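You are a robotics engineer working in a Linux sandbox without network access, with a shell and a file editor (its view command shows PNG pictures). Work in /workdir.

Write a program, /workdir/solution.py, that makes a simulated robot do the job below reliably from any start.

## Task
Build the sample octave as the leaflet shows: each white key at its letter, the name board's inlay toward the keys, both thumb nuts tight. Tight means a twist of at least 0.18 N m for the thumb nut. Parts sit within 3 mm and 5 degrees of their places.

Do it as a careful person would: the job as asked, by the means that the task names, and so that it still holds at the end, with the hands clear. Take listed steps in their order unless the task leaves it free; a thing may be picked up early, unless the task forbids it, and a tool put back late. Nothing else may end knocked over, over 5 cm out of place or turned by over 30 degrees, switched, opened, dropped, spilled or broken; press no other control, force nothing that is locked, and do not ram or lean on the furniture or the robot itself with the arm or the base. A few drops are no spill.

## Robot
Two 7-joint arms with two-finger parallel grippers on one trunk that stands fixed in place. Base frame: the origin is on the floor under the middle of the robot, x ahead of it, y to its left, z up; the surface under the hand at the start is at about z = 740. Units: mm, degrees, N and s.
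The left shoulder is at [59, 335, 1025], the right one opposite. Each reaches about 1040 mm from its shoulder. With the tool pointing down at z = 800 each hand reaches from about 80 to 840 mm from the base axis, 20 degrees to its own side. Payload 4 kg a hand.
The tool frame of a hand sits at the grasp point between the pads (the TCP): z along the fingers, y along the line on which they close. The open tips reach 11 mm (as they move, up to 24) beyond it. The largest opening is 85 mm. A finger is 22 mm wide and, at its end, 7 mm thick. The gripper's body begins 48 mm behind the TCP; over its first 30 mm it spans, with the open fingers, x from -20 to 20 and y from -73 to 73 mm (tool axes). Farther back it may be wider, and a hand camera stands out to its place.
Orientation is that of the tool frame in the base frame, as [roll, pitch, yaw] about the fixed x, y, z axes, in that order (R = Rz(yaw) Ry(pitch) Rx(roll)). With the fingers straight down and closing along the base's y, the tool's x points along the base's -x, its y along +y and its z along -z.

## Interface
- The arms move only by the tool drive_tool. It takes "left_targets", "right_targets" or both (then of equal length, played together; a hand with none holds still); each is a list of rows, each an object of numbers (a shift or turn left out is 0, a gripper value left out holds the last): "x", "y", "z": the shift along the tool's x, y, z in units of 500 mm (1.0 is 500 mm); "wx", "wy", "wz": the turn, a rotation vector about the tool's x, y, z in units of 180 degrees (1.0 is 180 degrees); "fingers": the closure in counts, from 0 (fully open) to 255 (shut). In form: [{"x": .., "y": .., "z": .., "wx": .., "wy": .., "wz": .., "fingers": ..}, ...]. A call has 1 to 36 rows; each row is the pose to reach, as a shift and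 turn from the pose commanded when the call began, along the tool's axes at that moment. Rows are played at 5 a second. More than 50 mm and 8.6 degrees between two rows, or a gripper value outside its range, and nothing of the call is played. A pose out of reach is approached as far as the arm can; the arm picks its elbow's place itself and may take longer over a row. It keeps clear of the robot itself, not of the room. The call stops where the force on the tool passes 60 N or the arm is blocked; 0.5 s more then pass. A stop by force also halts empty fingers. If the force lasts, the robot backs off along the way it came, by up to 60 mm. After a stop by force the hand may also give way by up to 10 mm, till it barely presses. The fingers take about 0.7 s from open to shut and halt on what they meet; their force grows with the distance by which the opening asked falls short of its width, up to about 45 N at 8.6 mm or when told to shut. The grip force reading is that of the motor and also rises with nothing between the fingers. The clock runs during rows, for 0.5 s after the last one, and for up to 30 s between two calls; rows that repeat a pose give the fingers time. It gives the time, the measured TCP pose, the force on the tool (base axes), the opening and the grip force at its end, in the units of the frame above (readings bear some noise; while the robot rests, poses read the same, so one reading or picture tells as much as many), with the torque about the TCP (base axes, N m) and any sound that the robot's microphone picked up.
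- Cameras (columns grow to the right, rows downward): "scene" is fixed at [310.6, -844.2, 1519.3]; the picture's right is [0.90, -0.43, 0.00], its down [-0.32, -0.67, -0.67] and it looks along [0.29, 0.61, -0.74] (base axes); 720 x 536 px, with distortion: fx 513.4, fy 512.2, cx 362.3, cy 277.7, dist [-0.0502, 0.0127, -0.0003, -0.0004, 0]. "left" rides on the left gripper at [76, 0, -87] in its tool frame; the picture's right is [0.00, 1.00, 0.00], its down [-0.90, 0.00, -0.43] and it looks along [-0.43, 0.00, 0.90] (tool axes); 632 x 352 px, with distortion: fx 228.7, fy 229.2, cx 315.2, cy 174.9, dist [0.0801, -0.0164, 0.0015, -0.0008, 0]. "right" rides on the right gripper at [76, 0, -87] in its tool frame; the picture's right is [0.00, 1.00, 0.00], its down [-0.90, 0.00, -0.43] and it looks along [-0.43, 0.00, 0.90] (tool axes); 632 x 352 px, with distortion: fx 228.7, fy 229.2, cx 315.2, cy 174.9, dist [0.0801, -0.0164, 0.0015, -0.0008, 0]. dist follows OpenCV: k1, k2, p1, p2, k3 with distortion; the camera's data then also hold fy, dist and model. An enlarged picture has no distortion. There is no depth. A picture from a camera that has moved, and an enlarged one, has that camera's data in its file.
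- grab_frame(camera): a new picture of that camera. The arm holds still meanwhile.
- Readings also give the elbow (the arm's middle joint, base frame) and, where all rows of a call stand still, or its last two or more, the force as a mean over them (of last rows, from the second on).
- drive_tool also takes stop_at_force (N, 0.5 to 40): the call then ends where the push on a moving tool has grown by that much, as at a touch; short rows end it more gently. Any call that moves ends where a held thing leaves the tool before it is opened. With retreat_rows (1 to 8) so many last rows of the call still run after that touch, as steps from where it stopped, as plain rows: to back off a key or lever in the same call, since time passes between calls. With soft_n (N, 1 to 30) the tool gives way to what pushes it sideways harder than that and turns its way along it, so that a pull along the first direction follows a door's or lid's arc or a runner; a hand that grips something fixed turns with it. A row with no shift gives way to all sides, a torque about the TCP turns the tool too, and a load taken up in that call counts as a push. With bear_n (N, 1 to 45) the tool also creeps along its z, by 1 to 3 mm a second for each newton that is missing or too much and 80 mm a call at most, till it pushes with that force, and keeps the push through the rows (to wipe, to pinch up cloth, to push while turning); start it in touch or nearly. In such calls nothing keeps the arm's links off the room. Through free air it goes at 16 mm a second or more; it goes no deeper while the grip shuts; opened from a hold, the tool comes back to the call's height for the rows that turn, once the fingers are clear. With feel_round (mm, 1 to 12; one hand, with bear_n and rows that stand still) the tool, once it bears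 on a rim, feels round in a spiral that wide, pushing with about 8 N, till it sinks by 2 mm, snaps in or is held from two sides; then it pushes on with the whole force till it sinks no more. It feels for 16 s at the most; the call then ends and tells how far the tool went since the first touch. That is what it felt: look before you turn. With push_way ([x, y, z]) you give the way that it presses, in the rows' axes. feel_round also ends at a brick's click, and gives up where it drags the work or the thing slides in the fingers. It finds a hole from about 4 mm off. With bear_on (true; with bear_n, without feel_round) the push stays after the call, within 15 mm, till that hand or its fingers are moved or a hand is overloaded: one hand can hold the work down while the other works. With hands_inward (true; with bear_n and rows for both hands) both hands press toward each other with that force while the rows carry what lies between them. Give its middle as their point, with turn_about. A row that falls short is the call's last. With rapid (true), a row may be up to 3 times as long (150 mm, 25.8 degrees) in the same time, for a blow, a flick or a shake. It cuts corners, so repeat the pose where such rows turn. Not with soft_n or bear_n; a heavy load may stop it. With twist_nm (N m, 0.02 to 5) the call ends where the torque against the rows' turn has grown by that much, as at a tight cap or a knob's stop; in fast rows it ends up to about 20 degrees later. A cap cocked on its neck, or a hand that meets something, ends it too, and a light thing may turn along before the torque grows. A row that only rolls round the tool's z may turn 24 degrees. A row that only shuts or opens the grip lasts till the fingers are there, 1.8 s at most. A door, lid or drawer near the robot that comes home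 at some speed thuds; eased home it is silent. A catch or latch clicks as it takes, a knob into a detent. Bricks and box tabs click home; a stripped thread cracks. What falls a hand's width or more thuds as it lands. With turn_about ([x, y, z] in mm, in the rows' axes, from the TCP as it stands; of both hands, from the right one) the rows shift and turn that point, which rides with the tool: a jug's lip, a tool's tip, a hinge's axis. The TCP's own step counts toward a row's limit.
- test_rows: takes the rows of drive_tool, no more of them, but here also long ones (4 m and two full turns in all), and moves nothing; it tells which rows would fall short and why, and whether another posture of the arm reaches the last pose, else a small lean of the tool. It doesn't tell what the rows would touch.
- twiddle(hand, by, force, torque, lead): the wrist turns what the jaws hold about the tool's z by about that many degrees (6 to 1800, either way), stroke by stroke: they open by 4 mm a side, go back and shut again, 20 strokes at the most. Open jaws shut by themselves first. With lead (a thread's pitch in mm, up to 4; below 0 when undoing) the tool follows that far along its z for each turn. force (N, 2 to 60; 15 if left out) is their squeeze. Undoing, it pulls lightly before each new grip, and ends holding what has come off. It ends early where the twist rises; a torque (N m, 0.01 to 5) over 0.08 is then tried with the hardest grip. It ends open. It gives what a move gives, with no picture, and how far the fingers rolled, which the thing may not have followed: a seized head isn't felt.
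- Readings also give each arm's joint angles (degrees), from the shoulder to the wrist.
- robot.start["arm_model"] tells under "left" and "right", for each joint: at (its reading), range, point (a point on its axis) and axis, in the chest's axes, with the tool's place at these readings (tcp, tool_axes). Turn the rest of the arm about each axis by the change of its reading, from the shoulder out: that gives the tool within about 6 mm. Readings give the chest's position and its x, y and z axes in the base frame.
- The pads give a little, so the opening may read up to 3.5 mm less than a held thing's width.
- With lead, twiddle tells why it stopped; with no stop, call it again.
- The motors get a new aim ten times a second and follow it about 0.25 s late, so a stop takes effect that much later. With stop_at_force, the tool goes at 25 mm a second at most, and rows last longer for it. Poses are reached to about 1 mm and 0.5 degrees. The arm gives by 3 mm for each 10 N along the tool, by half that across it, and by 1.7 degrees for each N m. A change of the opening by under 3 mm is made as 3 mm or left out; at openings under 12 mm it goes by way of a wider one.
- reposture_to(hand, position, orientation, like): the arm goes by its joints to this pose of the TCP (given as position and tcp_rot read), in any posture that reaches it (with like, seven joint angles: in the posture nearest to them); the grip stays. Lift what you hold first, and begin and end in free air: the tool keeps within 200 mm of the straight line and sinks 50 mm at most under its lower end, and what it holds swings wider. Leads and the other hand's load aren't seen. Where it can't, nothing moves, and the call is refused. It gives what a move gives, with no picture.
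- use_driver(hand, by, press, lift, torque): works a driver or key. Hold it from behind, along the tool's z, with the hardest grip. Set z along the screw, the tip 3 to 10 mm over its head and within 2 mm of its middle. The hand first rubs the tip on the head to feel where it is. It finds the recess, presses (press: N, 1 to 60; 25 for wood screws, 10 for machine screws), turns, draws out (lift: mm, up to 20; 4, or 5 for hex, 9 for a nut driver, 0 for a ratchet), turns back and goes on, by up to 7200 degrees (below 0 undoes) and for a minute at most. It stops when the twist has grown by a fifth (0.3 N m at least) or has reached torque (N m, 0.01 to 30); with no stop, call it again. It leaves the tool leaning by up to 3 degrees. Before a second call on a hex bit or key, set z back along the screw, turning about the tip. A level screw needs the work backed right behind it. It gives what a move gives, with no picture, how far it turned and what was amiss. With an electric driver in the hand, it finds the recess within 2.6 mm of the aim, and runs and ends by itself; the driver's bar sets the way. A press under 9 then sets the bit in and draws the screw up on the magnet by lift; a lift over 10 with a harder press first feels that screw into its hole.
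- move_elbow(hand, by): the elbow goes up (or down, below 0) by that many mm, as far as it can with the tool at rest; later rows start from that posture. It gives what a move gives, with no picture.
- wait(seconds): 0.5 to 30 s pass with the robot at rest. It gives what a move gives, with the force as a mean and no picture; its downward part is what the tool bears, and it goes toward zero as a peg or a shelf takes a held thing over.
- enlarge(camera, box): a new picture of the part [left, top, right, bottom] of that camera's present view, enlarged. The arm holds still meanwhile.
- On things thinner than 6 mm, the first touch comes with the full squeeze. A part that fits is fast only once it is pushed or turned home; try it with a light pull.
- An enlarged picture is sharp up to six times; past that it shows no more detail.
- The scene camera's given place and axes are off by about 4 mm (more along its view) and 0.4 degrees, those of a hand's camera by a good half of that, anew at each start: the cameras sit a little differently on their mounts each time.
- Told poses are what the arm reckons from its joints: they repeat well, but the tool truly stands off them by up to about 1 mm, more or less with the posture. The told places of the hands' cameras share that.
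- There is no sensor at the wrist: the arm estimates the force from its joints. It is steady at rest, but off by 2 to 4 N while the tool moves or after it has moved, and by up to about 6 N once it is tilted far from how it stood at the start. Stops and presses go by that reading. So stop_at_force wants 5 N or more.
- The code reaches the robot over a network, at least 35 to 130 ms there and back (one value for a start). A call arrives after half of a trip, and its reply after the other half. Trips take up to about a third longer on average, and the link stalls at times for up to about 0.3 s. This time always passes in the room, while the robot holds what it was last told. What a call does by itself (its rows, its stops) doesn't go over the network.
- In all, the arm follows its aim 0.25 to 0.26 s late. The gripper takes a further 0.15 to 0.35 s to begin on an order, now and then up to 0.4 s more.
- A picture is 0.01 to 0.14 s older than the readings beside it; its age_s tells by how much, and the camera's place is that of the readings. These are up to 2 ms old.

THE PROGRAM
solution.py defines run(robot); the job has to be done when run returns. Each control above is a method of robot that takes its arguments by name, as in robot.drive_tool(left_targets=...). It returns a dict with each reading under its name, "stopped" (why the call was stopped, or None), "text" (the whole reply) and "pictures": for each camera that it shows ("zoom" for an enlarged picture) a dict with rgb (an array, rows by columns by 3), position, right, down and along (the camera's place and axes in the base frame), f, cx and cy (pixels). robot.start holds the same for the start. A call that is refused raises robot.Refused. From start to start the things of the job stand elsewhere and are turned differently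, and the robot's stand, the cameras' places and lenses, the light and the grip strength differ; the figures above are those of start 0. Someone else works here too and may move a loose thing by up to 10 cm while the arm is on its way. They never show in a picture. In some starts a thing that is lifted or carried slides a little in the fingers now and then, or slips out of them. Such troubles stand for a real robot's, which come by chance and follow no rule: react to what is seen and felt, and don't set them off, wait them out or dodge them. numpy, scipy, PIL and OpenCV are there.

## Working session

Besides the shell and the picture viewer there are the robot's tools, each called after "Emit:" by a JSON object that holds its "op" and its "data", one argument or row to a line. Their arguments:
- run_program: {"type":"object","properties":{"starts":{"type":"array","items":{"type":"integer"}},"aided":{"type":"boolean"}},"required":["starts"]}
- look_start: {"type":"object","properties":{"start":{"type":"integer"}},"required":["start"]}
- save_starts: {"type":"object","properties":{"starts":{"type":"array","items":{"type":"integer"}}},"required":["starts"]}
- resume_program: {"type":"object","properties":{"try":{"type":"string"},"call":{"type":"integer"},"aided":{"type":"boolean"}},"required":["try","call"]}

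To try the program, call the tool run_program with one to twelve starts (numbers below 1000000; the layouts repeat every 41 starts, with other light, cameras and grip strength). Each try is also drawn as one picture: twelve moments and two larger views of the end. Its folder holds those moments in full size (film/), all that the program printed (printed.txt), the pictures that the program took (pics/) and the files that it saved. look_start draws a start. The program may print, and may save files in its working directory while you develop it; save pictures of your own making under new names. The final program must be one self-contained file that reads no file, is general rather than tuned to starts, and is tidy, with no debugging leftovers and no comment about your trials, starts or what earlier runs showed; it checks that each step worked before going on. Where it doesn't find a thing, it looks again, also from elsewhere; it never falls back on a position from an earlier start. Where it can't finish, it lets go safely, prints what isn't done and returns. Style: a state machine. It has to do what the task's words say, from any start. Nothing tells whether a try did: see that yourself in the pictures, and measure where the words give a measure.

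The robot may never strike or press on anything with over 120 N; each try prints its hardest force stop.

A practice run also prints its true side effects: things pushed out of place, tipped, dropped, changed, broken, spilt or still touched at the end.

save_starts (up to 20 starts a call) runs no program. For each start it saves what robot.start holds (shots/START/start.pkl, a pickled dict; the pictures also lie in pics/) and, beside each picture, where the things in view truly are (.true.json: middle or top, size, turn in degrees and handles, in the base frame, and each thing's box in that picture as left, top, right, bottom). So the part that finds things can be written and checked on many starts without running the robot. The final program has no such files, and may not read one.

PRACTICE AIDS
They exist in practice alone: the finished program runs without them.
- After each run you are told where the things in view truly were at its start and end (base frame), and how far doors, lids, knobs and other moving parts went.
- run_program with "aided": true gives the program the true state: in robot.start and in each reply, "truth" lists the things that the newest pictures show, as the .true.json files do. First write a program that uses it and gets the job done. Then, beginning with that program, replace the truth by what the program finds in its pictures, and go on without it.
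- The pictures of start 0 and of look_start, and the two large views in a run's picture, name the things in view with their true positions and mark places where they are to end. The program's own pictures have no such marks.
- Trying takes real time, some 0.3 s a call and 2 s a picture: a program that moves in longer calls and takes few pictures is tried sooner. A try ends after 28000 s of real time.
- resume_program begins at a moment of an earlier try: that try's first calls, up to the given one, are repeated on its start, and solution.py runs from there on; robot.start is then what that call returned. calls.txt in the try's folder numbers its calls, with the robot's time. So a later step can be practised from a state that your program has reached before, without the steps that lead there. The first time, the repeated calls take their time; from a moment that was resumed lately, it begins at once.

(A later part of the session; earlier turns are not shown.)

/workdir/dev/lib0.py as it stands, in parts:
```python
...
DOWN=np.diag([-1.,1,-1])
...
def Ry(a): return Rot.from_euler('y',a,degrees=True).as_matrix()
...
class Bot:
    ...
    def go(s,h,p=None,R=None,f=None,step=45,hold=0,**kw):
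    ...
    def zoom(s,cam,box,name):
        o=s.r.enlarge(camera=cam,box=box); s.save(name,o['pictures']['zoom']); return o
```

View /tmp/a.png

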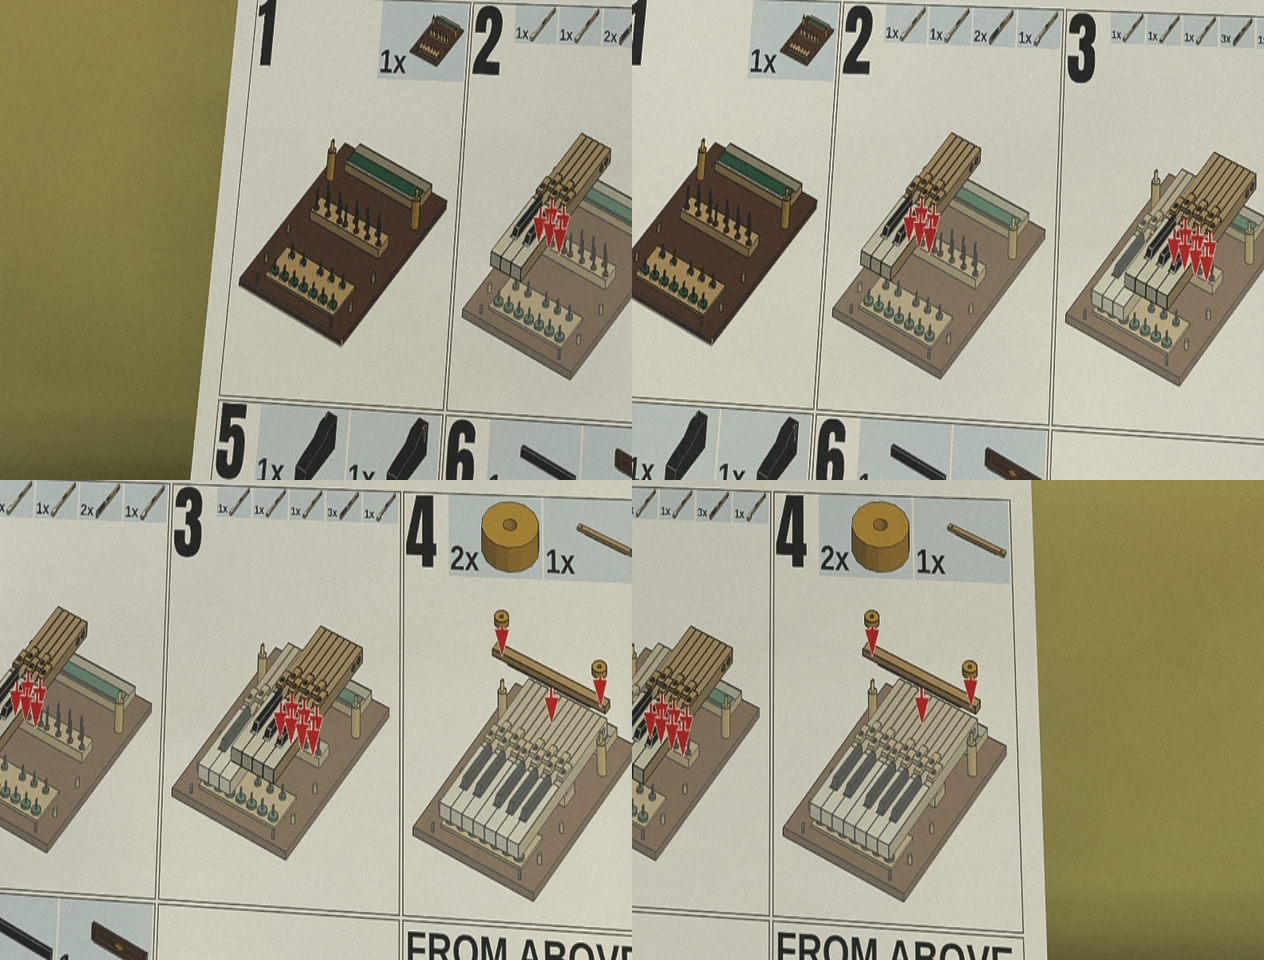

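View /tmp/b.png

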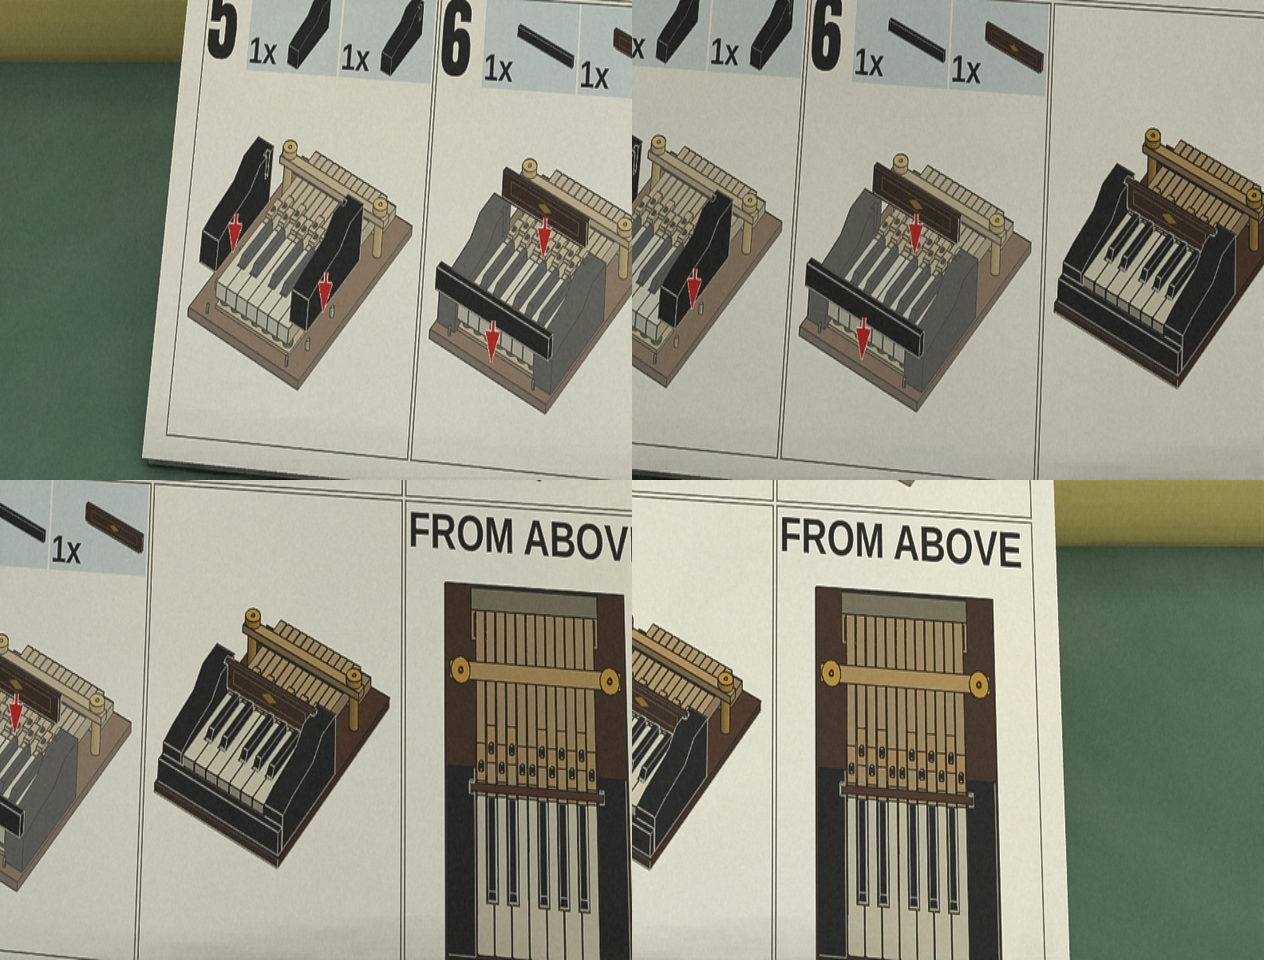

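```bash
cd /workdir; python3 -c "
import cv2,numpy as np,pickle,json
ims=[]
for s in range(0,6):
    d=pickle.load(open(f'shots/{s}/start.pkl','rb'))
    ims.append(d['pictures']['scene']['rgb'][:,:,::-1])
cv2.imwrite('/tmp/a.png',np.vstack([np.hstack(ims[0:3]),np.hstack(ims[3:6])]))
for s in range(20):
    T={}
    for c in ['scene','left','right']:
        for t in json.load(open(f'shots/{s}/pics/000_{c}.true.json'))['things']:
            T[(t['name'],tuple(t['centre']))]=t
    d=pickle.load(open(f'shots/{s}/start.pkl','rb'))
    print(s,d['chest position'],d['pictures']['scene']['position'], d['left_position'],d['right_position'])
    print('   ',' '.join('%s(%d,%d,%d)'%({'natural key':'N','sharp key':'S','sample key frame':'FRAME'}.get(t['name'],t['name']),t['centre'][0],t['centre'][1],t['yaw']) for t in sorted(T.values(),key=lambda t:-t['centre'][1])), 'z',[t['foot_top_z'] for t in T.values()][0])
"
```

```text
0 [0.2, 0.1, 1025.0] [ 310.6 -844.2 1519.3] [501.6, 207.2, 1058.8] [486.2, -243.0, 1010.4]
    key slip(661,454,-2) bass key block(529,388,-80) S(666,332,-90) N(644,287,-91) S(666,242,-90) N(577,200,-88) S(575,135,-92) N(637,88,-88) FRAME(608,-74,-89) N(556,-235,-90) S(661,-272,-89) N(655,-321,-90) N(648,-361,-91) S(699,-404,-89) N(568,-473,-89) treble key block(554,-525,90) z [740.0, 827.0]
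1 [0.1, -0.1, 1024.7] [   69.7 -1193.2  2200.5] [442.8, 123.9, 1058.7] [534.2, -328.2, 997.9]
    key slip(541,457,-1) bass key block(451,401,-96) S(706,344,-89) N(602,283,-88) S(651,238,-89) N(598,199,-89) S(678,154,-91) N(592,104,-93) FRAME(651,-61,-89) N(648,-247,-89) S(665,-288,-88) N(651,-326,-90) N(562,-371,-90) S(689,-412,-93) N(579,-456,-89) treble key block(551,-519,-93) z [740.0, 827.0]
2 [-0.0, 0.1, 1024.8] [ 162.1 -752.8 2061. ] [451.4, 87.0, 1049.4] [486.4, -243.2, 1059.2]
    key slip(815,396,177) bass key block(566,350,-93) S(653,283,-87) N(679,237,-92) S(692,183,-90) N(547,146,-90) S(690,107,-90) N(624,67,-89) FRAME(636,-118,-86) N(631,-291,-89) S(656,-330,-90) N(618,-368,-91) N(617,-422,-94) S(666,-467,-90) N(662,-504,-91) treble key block(545,-572,-98) z [740.0, 827.0]
3 [-0.0, 0.1, 1024.8] [ 237.1 -780.7 1637.8] [531.0, 115.8, 997.5] [486.6, -240.7, 1018.6]
    key slip(616,406,4) bass key block(593,345,-96) S(729,273,-88) N(698,232,-90) S(631,185,-85) N(723,137,-90) S(724,94,-89) N(701,51,92) FRAME(704,-116,-90) N(701,-284,-90) S(684,-332,-91) N(681,-372,-91) N(678,-423,-90) S(721,-472,-89) N(669,-511,-91) treble key block(567,-587,-91) z [740.0, 827.0]
4 [-0.2, -0.0, 1024.8] [ 133.6 -930.8 1498.2] [444.7, 116.1, 1062.4] [471.1, -270.8, 1081.6]
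    key slip(503,365,-5) bass key block(554,297,-89) S(656,251,-90) N(695,200,-94) S(674,155,-90) N(691,107,-89) S(676,62,-94) N(620,8,-87) FRAME(644,-155,-90) N(531,-329,-86) S(666,-382,-90) N(640,-422,-90) N(659,-468,-92) S(625,-513,-89) N(660,-560,-90) treble key block(547,-623,-79) z [740.0, 827.0]
5 [0.1, -0.0, 1024.9] [ 405.5 -845.6 1613.2] [430.3, 160.1, 1053.6] [484.2, -247.1, 1068.2]
    key slip(554,397,0) bass key block(560,349,-93) S(667,294,-87) N(787,236,93) S(716,192,-90) N(700,153,-91) S(716,102,-90) N(679,65,-90) FRAME(699,-110,-90) N(678,-274,-90) S(684,-316,-90) N(682,-369,-89) N(786,-430,-89) S(716,-467,-90) N(690,-507,-90) treble key block(615,-566,-85) z [740.0, 827.0]
6 [-0.0, -0.2, 1024.8] [ 359.  -777.7 1620.9] [426.8, 171.3, 1066.7] [495.8, -222.5, 1043.8]
    key slip(594,462,3) bass key block(535,398,-98) S(626,334,-88) N(640,289,-90) S(637,246,-92) N(618,189,-90) S(666,152,-90) N(672,111,-91) FRAME(644,-56,-89) N(584,-222,-91) S(675,-278,-93) N(626,-327,-87) N(633,-384,-90) S(666,-417,-90) N(635,-451,-91) treble key block(564,-520,-87) z [740.0, 827.0]
7 [0.1, 0.2, 1024.9] [  46.9 -918.2 1976. ] [512.0, 181.9, 1025.7] [469.5, -273.3, 1020.6]
    key slip(486,476,6) bass key block(561,394,-92) S(662,341,-94) N(712,289,-89) S(628,235,-85) N(645,187,-90) S(639,133,-91) N(624,86,-90) FRAME(621,-78,-91) N(640,-237,-90) S(684,-276,-93) N(640,-322,-90) N(666,-374,-89) S(666,-417,-90) N(673,-456,-91) treble key block(452,-523,-91) z [740.0, 827.0]
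8 [0.1, 0.1, 1024.8] [ 246.3  719.  1961.1] [439.1, 135.8, 1052.1] [466.0, -279.8, 1053.2]
    key slip(600,431,1) bass key block(458,383,-89) S(715,322,-91) N(789,282,89) S(666,242,-90) N(646,204,-90) S(626,159,-87) N(652,106,-90) FRAME(637,-59,-87) N(571,-235,-92) S(666,-282,-90) N(649,-319,-90) N(647,-364,-88) S(644,-421,-90) N(716,-466,-87) treble key block(543,-528,-87) z [740.0, 827.0]
9 [0.0, 0.2, 1025.0] [ -370.6 -1373.2  1806.2] [373.8, 44.5, 1045.3] [554.6, -368.1, 1000.8]
    key slip(751,352,171) bass key block(562,293,-90) S(606,240,-86) N(687,189,-91) S(666,142,-90) N(666,101,-89) S(666,52,-90) N(566,10,-91) FRAME(648,-172,-88) N(634,-340,-87) S(666,-382,-90) N(640,-422,-90) N(665,-475,-92) S(672,-518,-89) N(625,-563,-88) treble key block(454,-636,80) z [740.0, 827.0]
10 [0.0, 0.0, 1024.8] [  -44.2 -1014.3  2263.7] [418.0, 192.3, 1090.9] [507.0, -196.6, 1034.6]
    key slip(704,464,-2) bass key block(561,406,-93) S(751,340,-88) N(694,293,-90) S(627,240,-90) N(618,193,-90) S(654,153,-89) N(653,115,-90) FRAME(633,-70,-87) N(625,-241,92) S(666,-282,-90) N(644,-319,-90) N(658,-371,-88) S(676,-420,-92) N(638,-469,-91) treble key block(548,-531,-92) z [740.0, 827.0]
11 [-0.1, 0.1, 1024.7] [ 398.5 -867.5 1617.6] [512.3, 182.7, 991.4] [408.1, -648.4, 1017.2]
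    key slip(606,510,3) bass key block(544,447,-95) S(633,384,-94) N(704,334,-91) S(697,289,-91) N(713,246,-92) S(716,202,-90) N(697,165,-89) FRAME(675,-12,-94) N(697,-194,-90) S(716,-232,-90) N(672,-272,-92) N(726,-318,-91) S(723,-360,-90) N(690,-407,-90) treble key block(551,-500,-117) z [740.0, 827.0]
12 [0.0, 0.0, 1024.9] [ 370.2 -152.5 1913.3] [520.8, 155.2, 1036.9] [482.0, -251.7, 1024.0]
    key slip(618,450,-7) bass key block(528,387,-89) S(681,332,-89) N(534,281,-91) S(666,242,-90) N(652,200,-89) S(643,151,-88) N(641,98,-95) FRAME(640,-74,-90) N(663,-231,-89) S(596,-272,-92) N(697,-336,-90) N(624,-378,-89) S(666,-417,-90) N(656,-450,-90) treble key block(558,-524,97) z [740.0, 827.0]
13 [0.0, 0.3, 1024.9] [ 357.9 -995.  1563.4] [441.1, 129.9, 1081.5] [274.9, -601.6, 1085.2]
    key slip(662,405,2) bass key block(570,349,-90) S(704,293,-93) N(671,243,-89) S(754,199,-92) N(686,137,-90) S(693,84,-91) N(620,29,-92) FRAME(705,-134,-90) N(592,-290,-89) S(716,-332,-90) N(690,-372,-90) N(739,-422,-92) S(716,-467,-90) N(674,-520,-93) treble key block(909,-598,-1) z [740.0, 827.0]
14 [-0.1, -0.1, 1024.8] [ 316.5 -895.6 1583.5] [504.9, 200.3, 1033.8] [282.9, -596.3, 1086.6]
    key slip(701,405,-6) bass key block(524,330,-90) S(716,282,-90) N(674,237,-89) S(711,196,-90) N(722,146,-86) S(716,102,-90) N(689,63,-92) FRAME(687,-102,-88) N(710,-269,-89) S(723,-324,-87) N(688,-370,-91) N(682,-421,-90) S(727,-469,-88) N(690,-507,-90) treble key block(569,-570,-82) z [740.0, 827.0]
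15 [0.0, 0.2, 1024.7] [ -190.7 -1368.4  1864.2] [441.5, 130.0, 1060.1] [465.1, -282.6, 1043.8]
    key slip(550,439,8) bass key block(522,377,-87) S(637,333,-90) N(640,289,-90) S(621,239,-92) N(640,193,-90) S(666,152,-90) N(530,97,-95) FRAME(652,-78,-88) N(666,-244,-90) S(676,-282,-89) N(603,-330,-91) N(722,-379,-90) S(666,-417,-90) N(609,-451,-88) treble key block(534,-511,-84) z [740.0, 827.0]
16 [0.0, -0.0, 1024.8] [ 255.9 -748.1 1978. ] [473.1, 267.6, 1005.2] [508.8, -191.0, 985.9]
    key slip(657,548,2) bass key block(576,493,-90) S(686,425,-93) N(685,382,-90) S(715,337,-91) N(643,295,-90) S(716,252,-90) N(698,215,-92) FRAME(681,43,-94) N(700,-131,-92) S(735,-182,-92) N(702,-224,-90) N(681,-277,-90) S(685,-323,-91) N(619,-367,-91) treble key block(612,-423,-90) z [740.0, 827.0]
17 [0.0, 0.0, 1024.7] [   76.1 -1189.5  2220.9] [435.6, 147.9, 1083.3] [504.6, -202.3, 1015.5]
    key slip(587,447,-4) bass key block(465,385,-89) S(666,332,-90) N(604,292,-88) S(654,242,-87) N(636,197,-92) S(602,147,-91) N(646,102,-88) FRAME(619,-63,-88) N(643,-229,-88) S(682,-273,-88) N(630,-324,-89) N(622,-373,-87) S(666,-417,-90) N(610,-460,-88) treble key block(548,-519,-92) z [740.0, 827.0]
18 [0.0, -0.0, 1024.8] [ 221.2 -722.1 1695.1] [502.5, 207.6, 1005.9] [387.5, -670.7, 987.8]
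    key slip(554,457,-1) bass key block(550,389,-95) S(667,332,-92) N(681,280,-90) S(641,242,-92) N(680,197,-91) S(614,154,-89) N(655,111,-88) FRAME(630,-59,-86) N(660,-233,-90) S(672,-274,-88) N(675,-318,-89) N(714,-380,-91) S(666,-417,-90) N(574,-468,-89) treble key block(504,-522,-90) z [740.0, 827.0]
19 [0.0, -0.1, 1024.8] [ 184.7 -675.1 1654.4] [504.6, 199.9, 1026.8] [426.9, -169.9, 1058.7]
    key slip(516,458,2) bass key block(562,395,-98) S(621,342,-89) N(726,285,-92) S(607,238,-87) N(649,193,-91) S(666,152,-90) N(613,107,-89) FRAME(633,-61,-93) N(607,-231,-93) S(659,-281,-87) N(653,-329,-92) N(611,-379,-89) S(666,-417,-90) N(641,-453,-90) treble key block(515,-522,102) z [740.0, 827.0]
```

View /tmp/a.png

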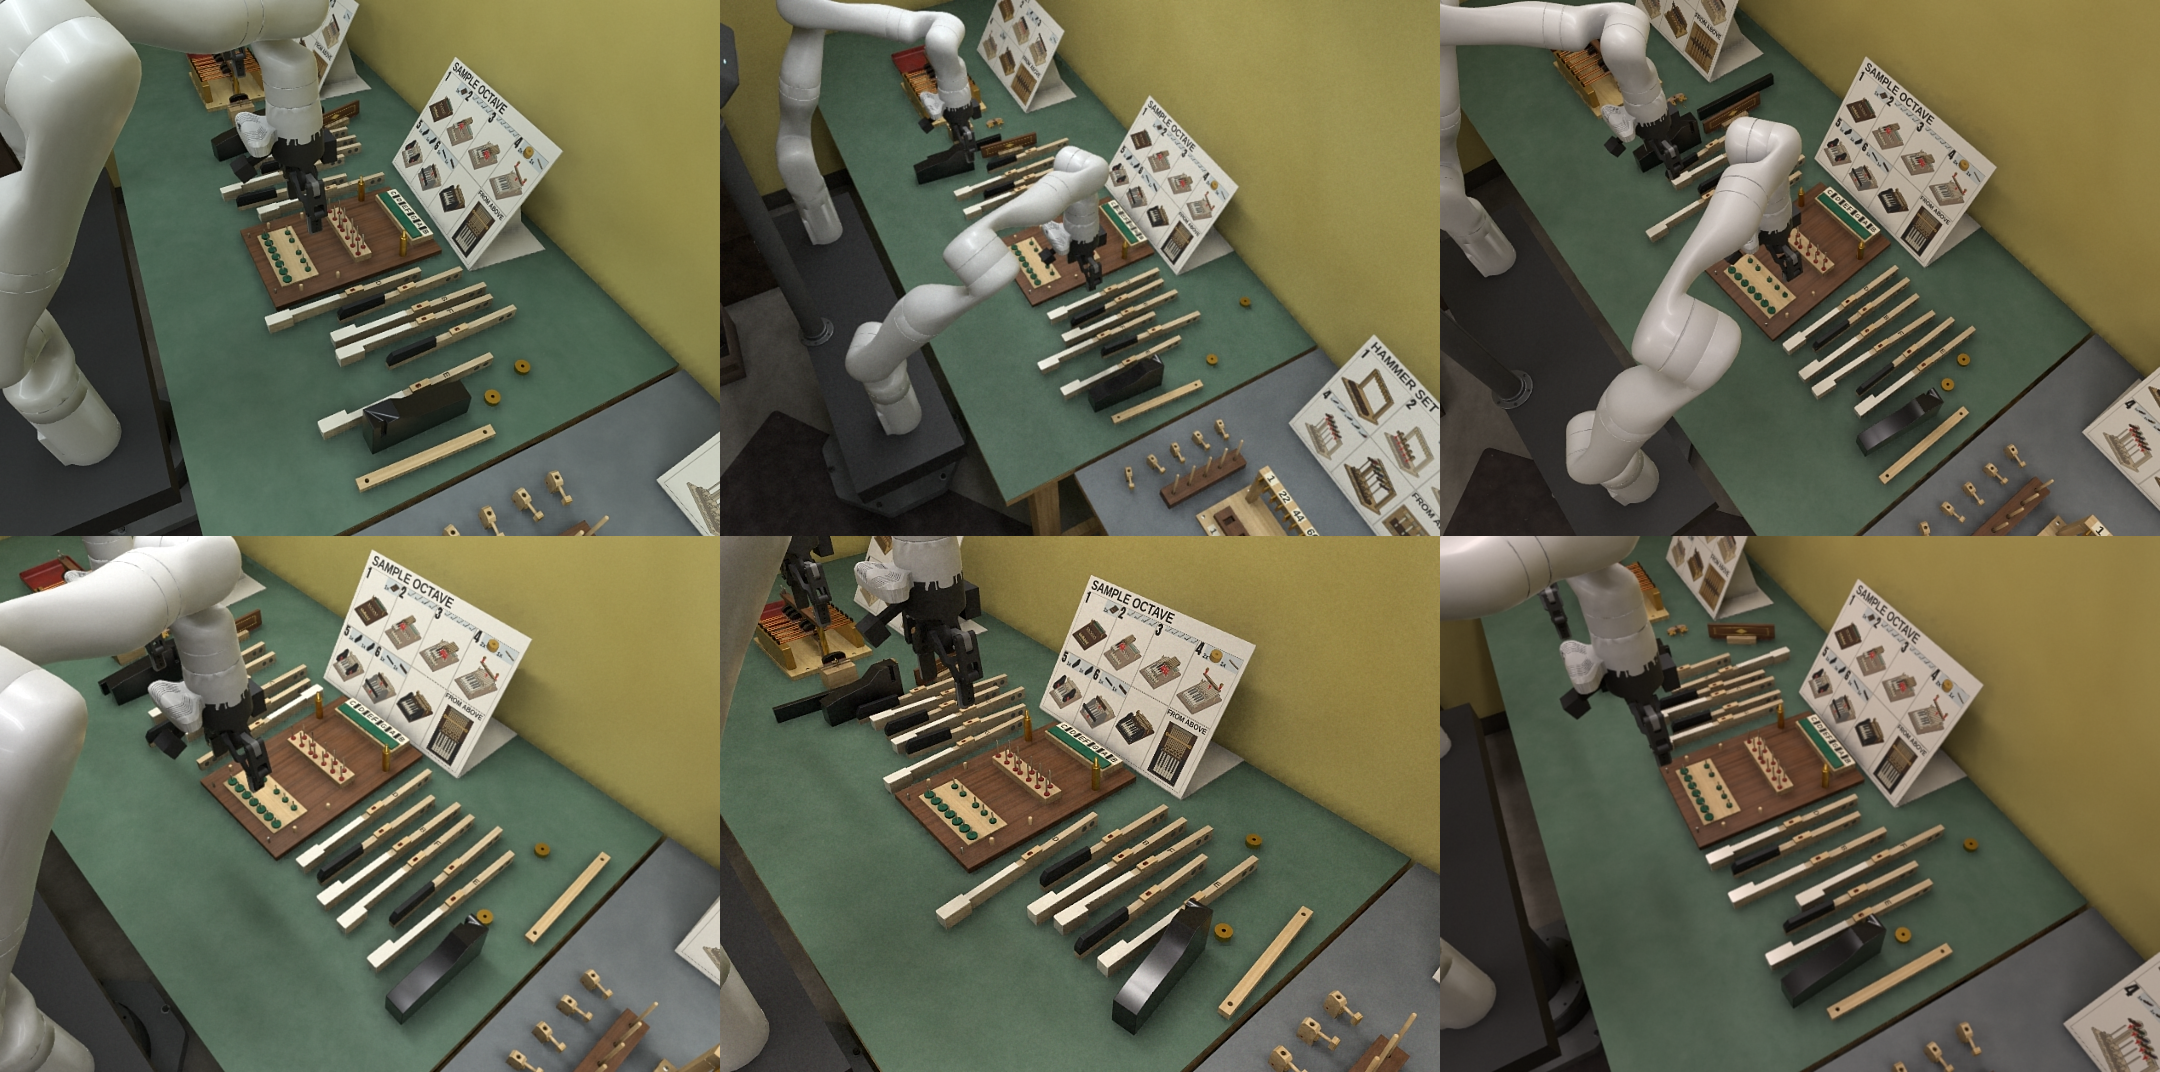

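```bash
cd /workdir; cat >> dev/lib0.py <<'EOF'
def project(pic,P):
    d=np.atleast_2d(P)-pic['position']
    z=d@pic['along']
    return np.stack([pic['cx']+pic['f']*(d@pic['right'])/z, pic['cy']+pic['f']*(d@pic['down'])/z],-1)
CAM=np.array([76.,0,-87])
def zoomat(b,h,P,k,name):
    R=b.R[h]; pos=b.p[h]+R@CAM
    pic=dict(position=pos,right=R@[0,1,0],down=R@[-.902,0,-.431],along=R@[-.431,0,.902],f=228.7,cx=315.2,cy=174.9)
    u,v=project(pic,P)[0]; w,hh=316/k,176/k
    u=np.clip(u,w,632-w); v=np.clip(v,hh,352-hh)
    return b.zoom(h,[int(round(u-w)),int(round(v-hh)),int(round(u+w)),int(round(v+hh))],name)
def camgo(b,h,c,R):
    return b.go(h,np.array(c)-R@CAM,R)
EOF
cat > dev/e1.py <<'EOF'
import time
def run(robot):
    b=Bot(robot)
    o=b.go('left',[450,400,1100])
    R=Ry(25.5)@DOWN
    for i,x in enumerate([480,560,640,720]):
        camgo(b,'right',[x,-74,1060],R)
        t=time.time()
        zoomat(b,'right',[x-10,-74,760],2.3,f'top{i}')
        print(time.time()-t)
    camgo(b,'right',[380,-74,960],DOWN)
    zoomat(b,'right',[480,-74,760],2.0,f'ob0')
    camgo(b,'right',[500,-74,960],DOWN)
    zoomat(b,'right',[630,-74,780],2.0,f'ob1')
    camgo(b,'right',[600,-74,1000],DOWN)
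    zoomat(b,'right',[740,-74,780],2.0,f'ob2')
    camgo(b,'right',[560,-330,1100],R)
    zoomat(b,'right',[540,-330,760],2.0,f'k0')
    camgo(b,'right',[720,-330,1100],R)
    zoomat(b,'right',[700,-330,760],2.0,f'k1')
    camgo(b,'right',[560,-560,1100],R)
    zoomat(b,'right',[540,-560,760],2.0,f'k2')
    camgo(b,'right',[700,-560,1100],R)
    zoomat(b,'right',[690,-560,760],2.0,f'k3')
    camgo(b,'left',[560,200,1100],R)
    zoomat(b,'left',[540,200,760],2.0,f'k4')
    camgo(b,'left',[720,200,1100],R)
    zoomat(b,'left',[700,200,760],2.0,f'k5')
    camgo(b,'left',[560,420,1100],R)
    zoomat(b,'left',[540,420,760],2.0,f'k6')
    camgo(b,'left',[760,420,1100],DOWN)
    zoomat(b,'left',[800,420,760],2.0,f'k7')
EOF
cat dev/lib0.py dev/e1.py > solution.py
```

```text
(no output)
```

Emit:
{"op": "run_program", "data": {
  "starts": [0],
  "aided": true
}}

```text
start 0: the program ran to its end; ended at 33 s after 31 calls; force stops 0; side effects: none; picture: runs/005_start0/film.png
truly, at the start (base frame, mm): sample key frame middle [608.0, -74.0, 783.0], turned -89.0 degrees; natural key middle [577.0, 200.0, 755.0], turned -88.0 degrees; sharp key middle [575.0, 135.0, 759.0], turned -92.0 degrees; natural key middle [556.0, -235.0, 755.0], turned -90.0 degrees; sharp key middle [661.0, -272.0, 759.0], turned -89.0 degrees; natural key middle [568.0, -473.0, 755.0], turned -89.0 degrees; natural key middle [648.0, -361.0, 755.0], turned -91.0 degrees; sharp key middle [666.0, 242.0, 759.0], turned -90.0 degrees; natural key middle [637.0, 88.0, 755.0], turned -88.0 degrees; sharp key middle [699.0, -404.0, 759.0], turned -89.0 degrees; natural key middle [644.0, 287.0, 755.0], turned -91.0 degrees; sharp key middle [666.0, 332.0, 759.0], turned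 -90.0 degrees; natural key middle [655.0, -321.0, 755.0], turned -90.0 degrees; bass key block middle [529.0, 388.0, 784.0], turned -80.0 degrees; treble key block middle [554.0, -525.0, 784.0], turned 90.0 degrees; key slip middle [661.0, 454.0, 757.0], turned -2.0 degrees
truly, at the end (base frame, mm): sample key frame middle [608.0, -74.0, 783.0], turned -89.0 degrees; natural key middle [577.0, 200.0, 755.0], turned -88.0 degrees; sharp key middle [575.0, 135.0, 759.0], turned -92.0 degrees; natural key middle [556.0, -235.0, 755.0], turned -90.0 degrees; sharp key middle [661.0, -272.0, 759.0], turned -89.0 degrees; natural key middle [568.0, -473.0, 755.0], turned -89.0 degrees; natural key middle [648.0, -361.0, 755.0], turned -91.0 degrees; sharp key middle [666.0, 242.0, 759.0], turned -90.0 degrees; natural key middle [637.0, 88.0, 755.0], turned -88.0 degrees; sharp key middle [699.0, -404.0, 759.0], turned -89.0 degrees; natural key middle [644.0, 287.0, 755.0], turned -91.0 degrees; sharp key middle [666.0, 332.0, 759.0], turned -90.0 degrees; natural key middle [655.0, -321.0, 755.0], turned -90.0 degrees; bass key block middle [529.0, 388.0, 784.0], turned -80.0 degrees; treble key block middle [554.0, -525.0, 784.0], turned 90.0 degrees; key slip middle [661.0, 454.0, 757.0], turned -2.0 degrees
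1.8688347339630127
2.5371406078338623
1.5362577438354492
1.4906868934631348
```

```bash
cd /workdir; cat > dev/mont.py <<'EOF'
import sys,cv2,numpy as np,glob
out=sys.argv[1]; cols=int(sys.argv[2]); sc=float(sys.argv[3]); fs=sys.argv[4:]
ims=[]
for f in fs:
    im=cv2.imread(f)
    if im.shape[1]==632: im=im[::-1,::-1]
    im=cv2.resize(im,None,fx=sc,fy=sc,interpolation=cv2.INTER_CUBIC if sc>1 else cv2.INTER_AREA)
    im=np.ascontiguousarray(im); cv2.putText(im,f.split('/')[-1][:-4],(4,14),0,0.5,(255,255,0),1)
    ims.append(im)
H=max(i.shape[0] for i in ims); W=max(i.shape[1] for i in ims)
rows=(len(ims)+cols-1)//cols
M=np.zeros((rows*H,cols*W,3),np.uint8)
for k,i in enumerate(ims): M[k//cols*H:k//cols*H+i.shape[0],k%cols*W:k%cols*W+i.shape[1]]=i
cv2.imwrite(out,M)
EOF
cd runs/005_start0; python3 ../../dev/mont.py /tmp/a.png 2 1.3 top3.png ob2.png top2.png ob1.png top0.png ob0.png;  python3 ../../dev/mont.py /tmp/b.png 2 1.2 k5.png k1.png k4.png k0.png k7.png k3.png k6.png k2.png
```

```text
(no output)
```

View /tmp/a.png

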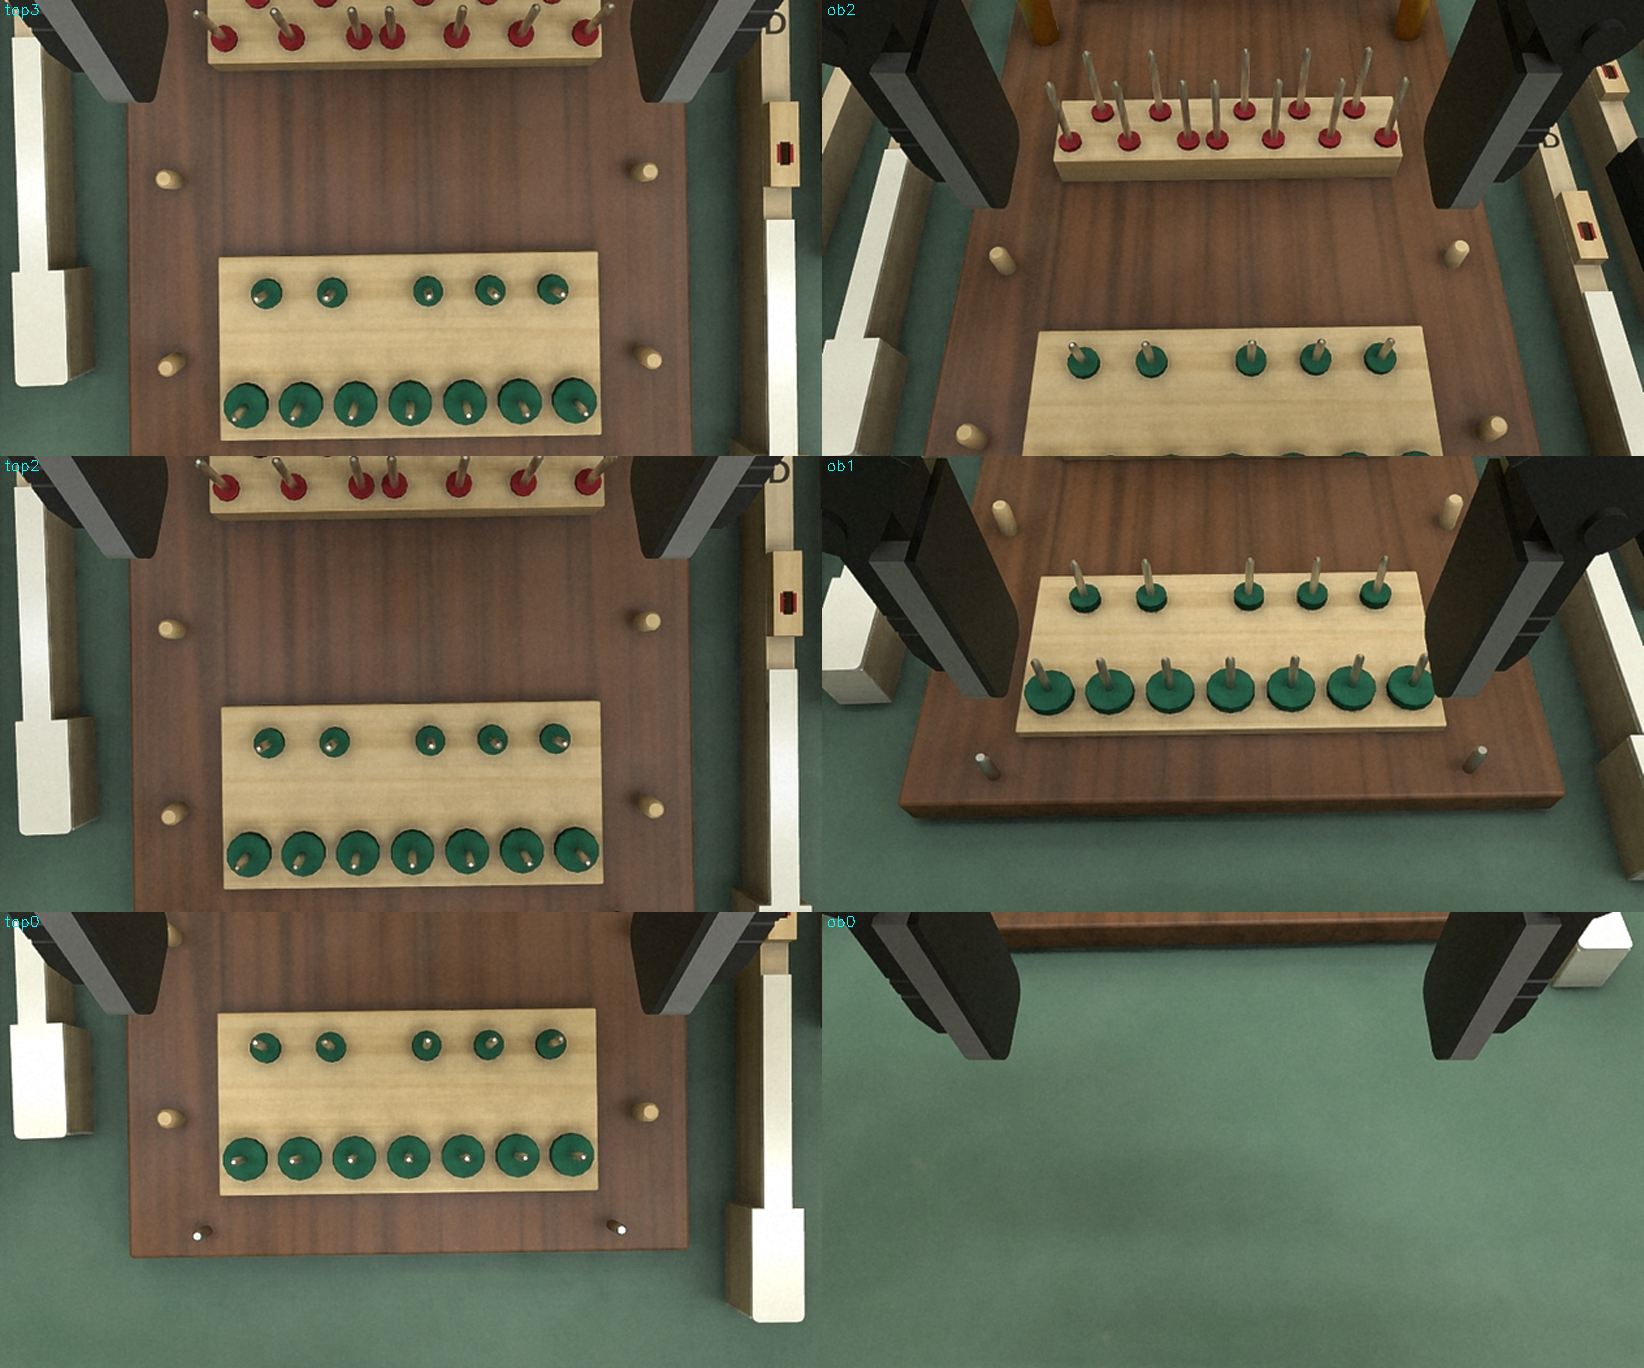

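View /tmp/b.png

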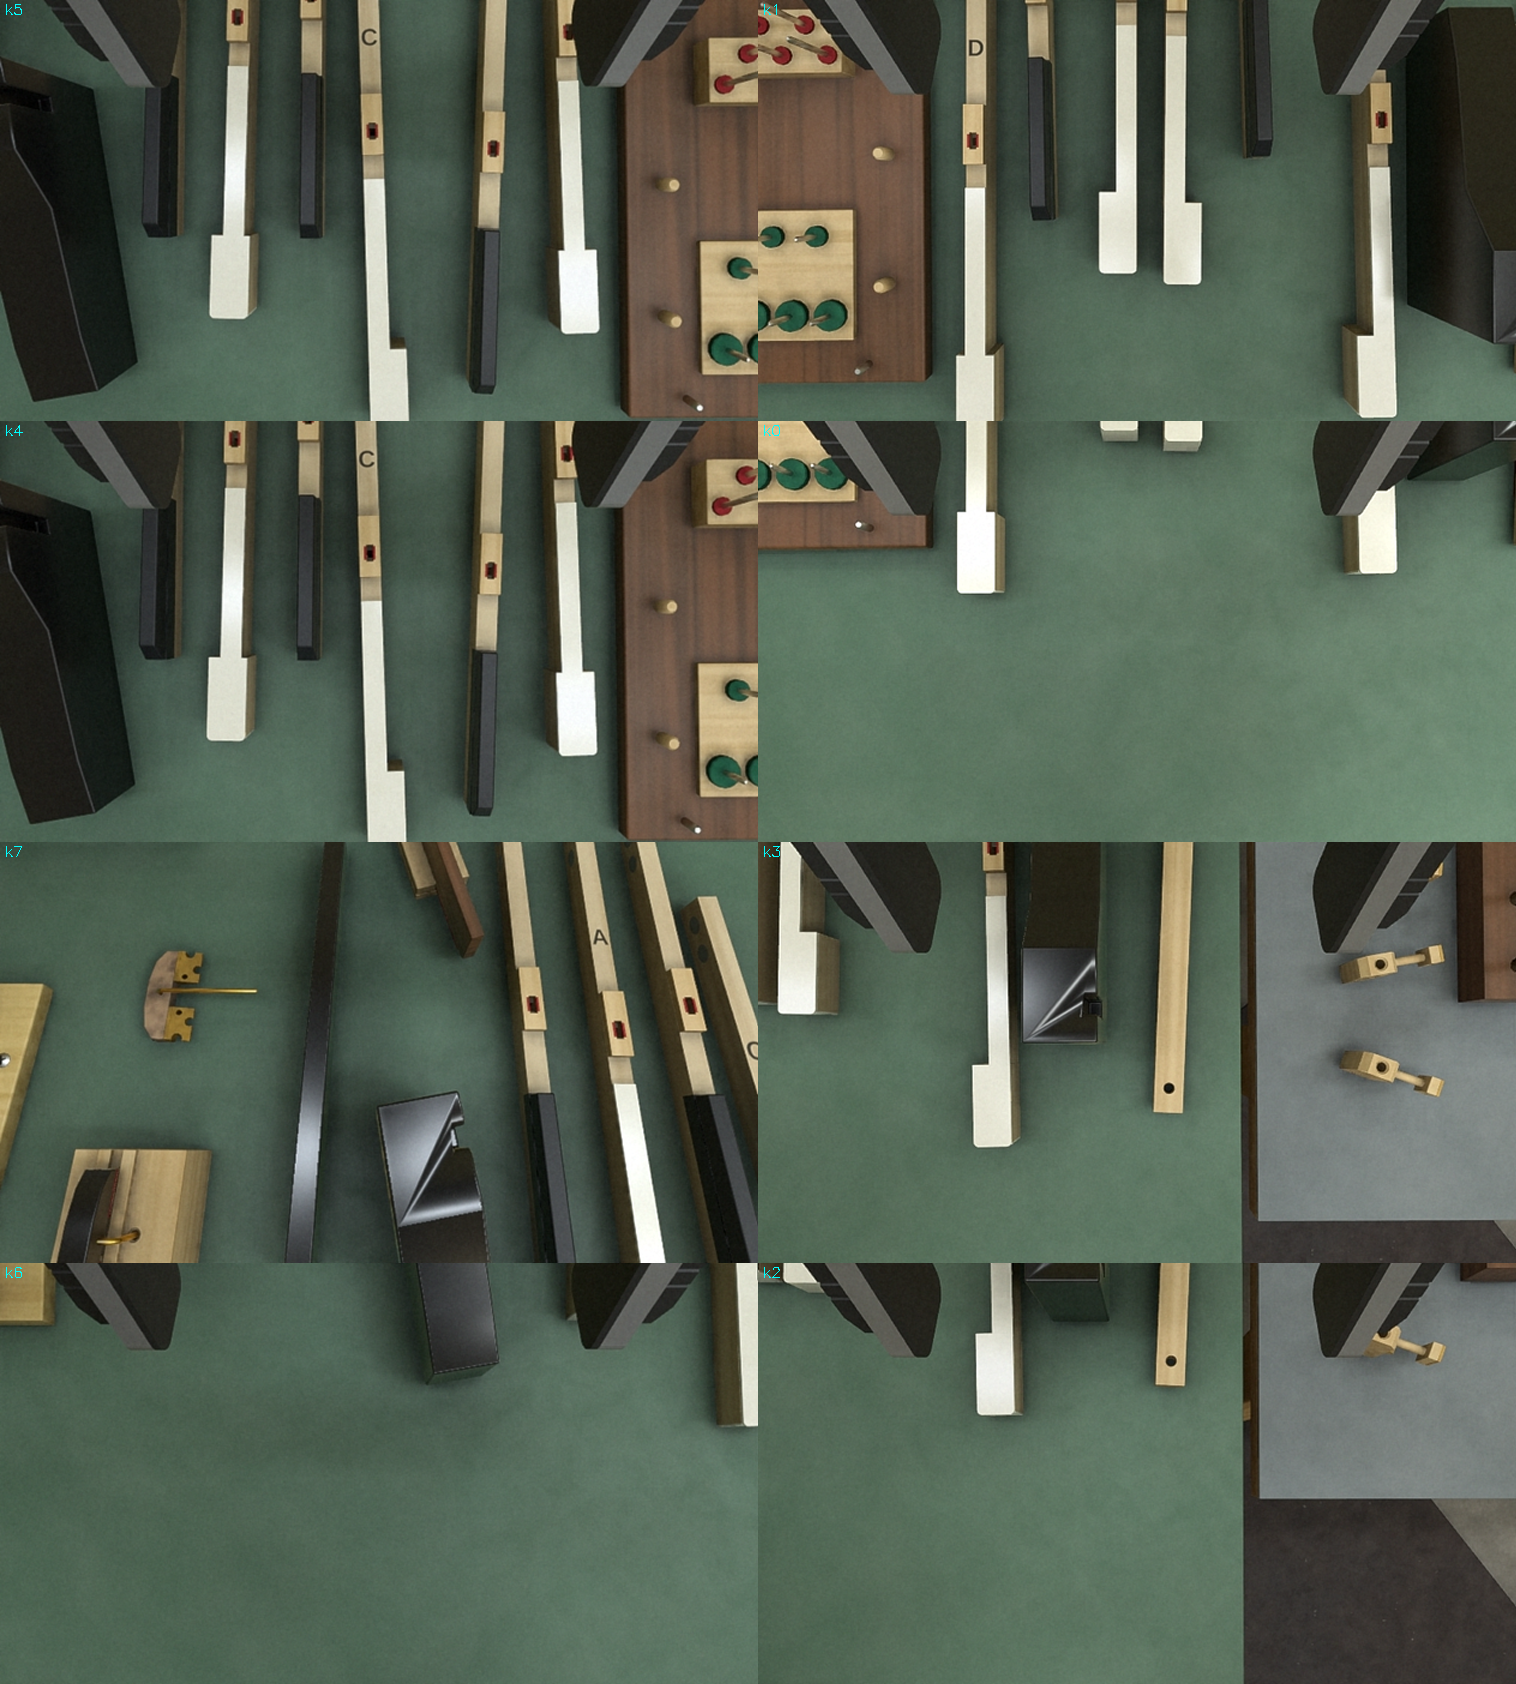

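```bash
cd /workdir; cat > dev/lib0.py <<'EOF'
import numpy as np, cv2, pickle, time
from scipy.spatial.transform import Rotation as Rot
def rpy(a): return Rot.from_euler('xyz',a,degrees=True).as_matrix()
def Rz(a): return Rot.from_euler('z',a,degrees=True).as_matrix()
def Ry(a): return Rot.from_euler('y',a,degrees=True).as_matrix()
def Rx(a): return Rot.from_euler('x',a,degrees=True).as_matrix()
D0=np.diag([1.,-1,-1])
def att(yaw,tilt=0,roll=0): return Rz(yaw)@Rx(roll)@Ry(-tilt)@D0
CAM=np.array([76.,0,-87])
def project(pic,P):
    d=np.atleast_2d(P)-pic['position']
    z=d@pic['along']
    return np.stack([pic['cx']+pic['f']*(d@pic['right'])/z, pic['cy']+pic['f']*(d@pic['down'])/z],-1)
class Bot:
    def __init__(s,robot):
        s.r=robot; s.last=robot.start
    def pose(s,h):
        return np.array(s.last[h+'_position'],float), rpy(s.last[h+'_tcp_rot'])
    def go(s,h,p=None,R=None,f=None,step=45,hold=0,**kw):
        p0,R0=s.pose(h)
        p=p0 if p is None else np.array(p,float); R=R0 if R is None else R
        d=R0.T@(p-p0); w=Rot.from_matrix(R0.T@R).as_rotvec(degrees=True)
        n=int(max(1,np.ceil(np.linalg.norm(d)/step),np.ceil(np.linalg.norm(w)/8)))
        rows=[]
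        for i in list(range(1,n+1))+[n]*hold:
            t=i/n
            r=dict(zip('xyz',map(float,d*t/500))); r.update(zip(('wx','wy','wz'),map(float,w*t/180)))
            if f is not None: r['fingers']=f
            rows.append(r)
        s.last=s.r.drive_tool(**{h+'_targets':rows},**kw)
        if s.last['stopped']: print('STOP',s.last['stopped'])
        e=s.pose(h)[0]-p
        if np.linalg.norm(e)>2: print('short',h,p,e,s.last[h+'_joint angles'],s.last['text'][-300:])
        return s.last
    def save(s,name,pic):
        cv2.imwrite(name+'.png',pic['rgb'][:,:,::-1]); pickle.dump(pic,open(name+'.pkl','wb'))
    def shot(s,cam,name):
        o=s.r.grab_frame(camera=cam); p=o['pictures'][cam]; p['tool']=s.pose(cam) if cam!='scene' else None; p['hand']=cam; s.save(name,p); return o
    def zoom(s,cam,box,name):
        o=s.r.enlarge(camera=cam,box=box); p=o['pictures']['zoom']; p['hand']=cam; s.save(name,p); return o
    def zoomat(b,h,P,k,name):
        p,R=b.pose(h); pos=p+R@CAM
        pic=dict(position=pos,right=R@[0,1,0],down=R@[-.902,0,-.431],along=R@[-.431,0,.902],f=228.7,cx=315.2,cy=174.9)
        u,v=project(pic,P)[0]; w,hh=316/k,176/k
        u=np.clip(u,w,632-w); v=np.clip(v,hh,352-hh)
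        return b.zoom(h,[int(round(u-w)),int(round(v-hh)),int(round(u+w)),int(round(v+hh))],name)
    def camgo(b,h,c,R,**kw):
        return b.go(h,np.array(c)-R@CAM,R,hold=3,**kw)
    def turn_out(b):
        b.go('left',[480,330,1050],att(-90,0)); b.go('left',[520,330,1020],att(0,25.5))
        b.go('right',[480,-330,1050],att(90,0)); b.go('right',[520,-330,1020],att(0,25.5))
        print(b.last['text'])
EOF
cat > dev/e1.py <<'EOF'
def run(robot):
    b=Bot(robot)
    b.turn_out()
    R=att(0,25.5)
    b.camgo('right',[560,-74,1130],R); b.shot('right','full0')
    i=0
    for x in [470,600,710]:
      for y in [-74-60,-74+60]:
        b.camgo('right',[x-20,y,1000],R)
        b.zoomat('right',[x+10,-74,770],1.7,f'f{i}'); i+=1
    for x in [480,620,730]:
        b.camgo('right',[x-150,-74,960],att(0,55))
        b.zoomat('right',[x,-74,780],1.8,f'f{i}'); i+=1
    for x in [480,620,730]:
        b.camgo('right',[x-30,-270,970],att(0,25.5,35))
        b.zoomat('right',[x,-74,780],2.0,f'f{i}'); i+=1
    print(b.last['text'])
EOF
cat dev/lib0.py dev/e1.py > solution.py; sed -i 's/    if im.shape\[1\]==632: im=im\[::-1,::-1\]//' dev/mont.py
```

```text
(no output)
```

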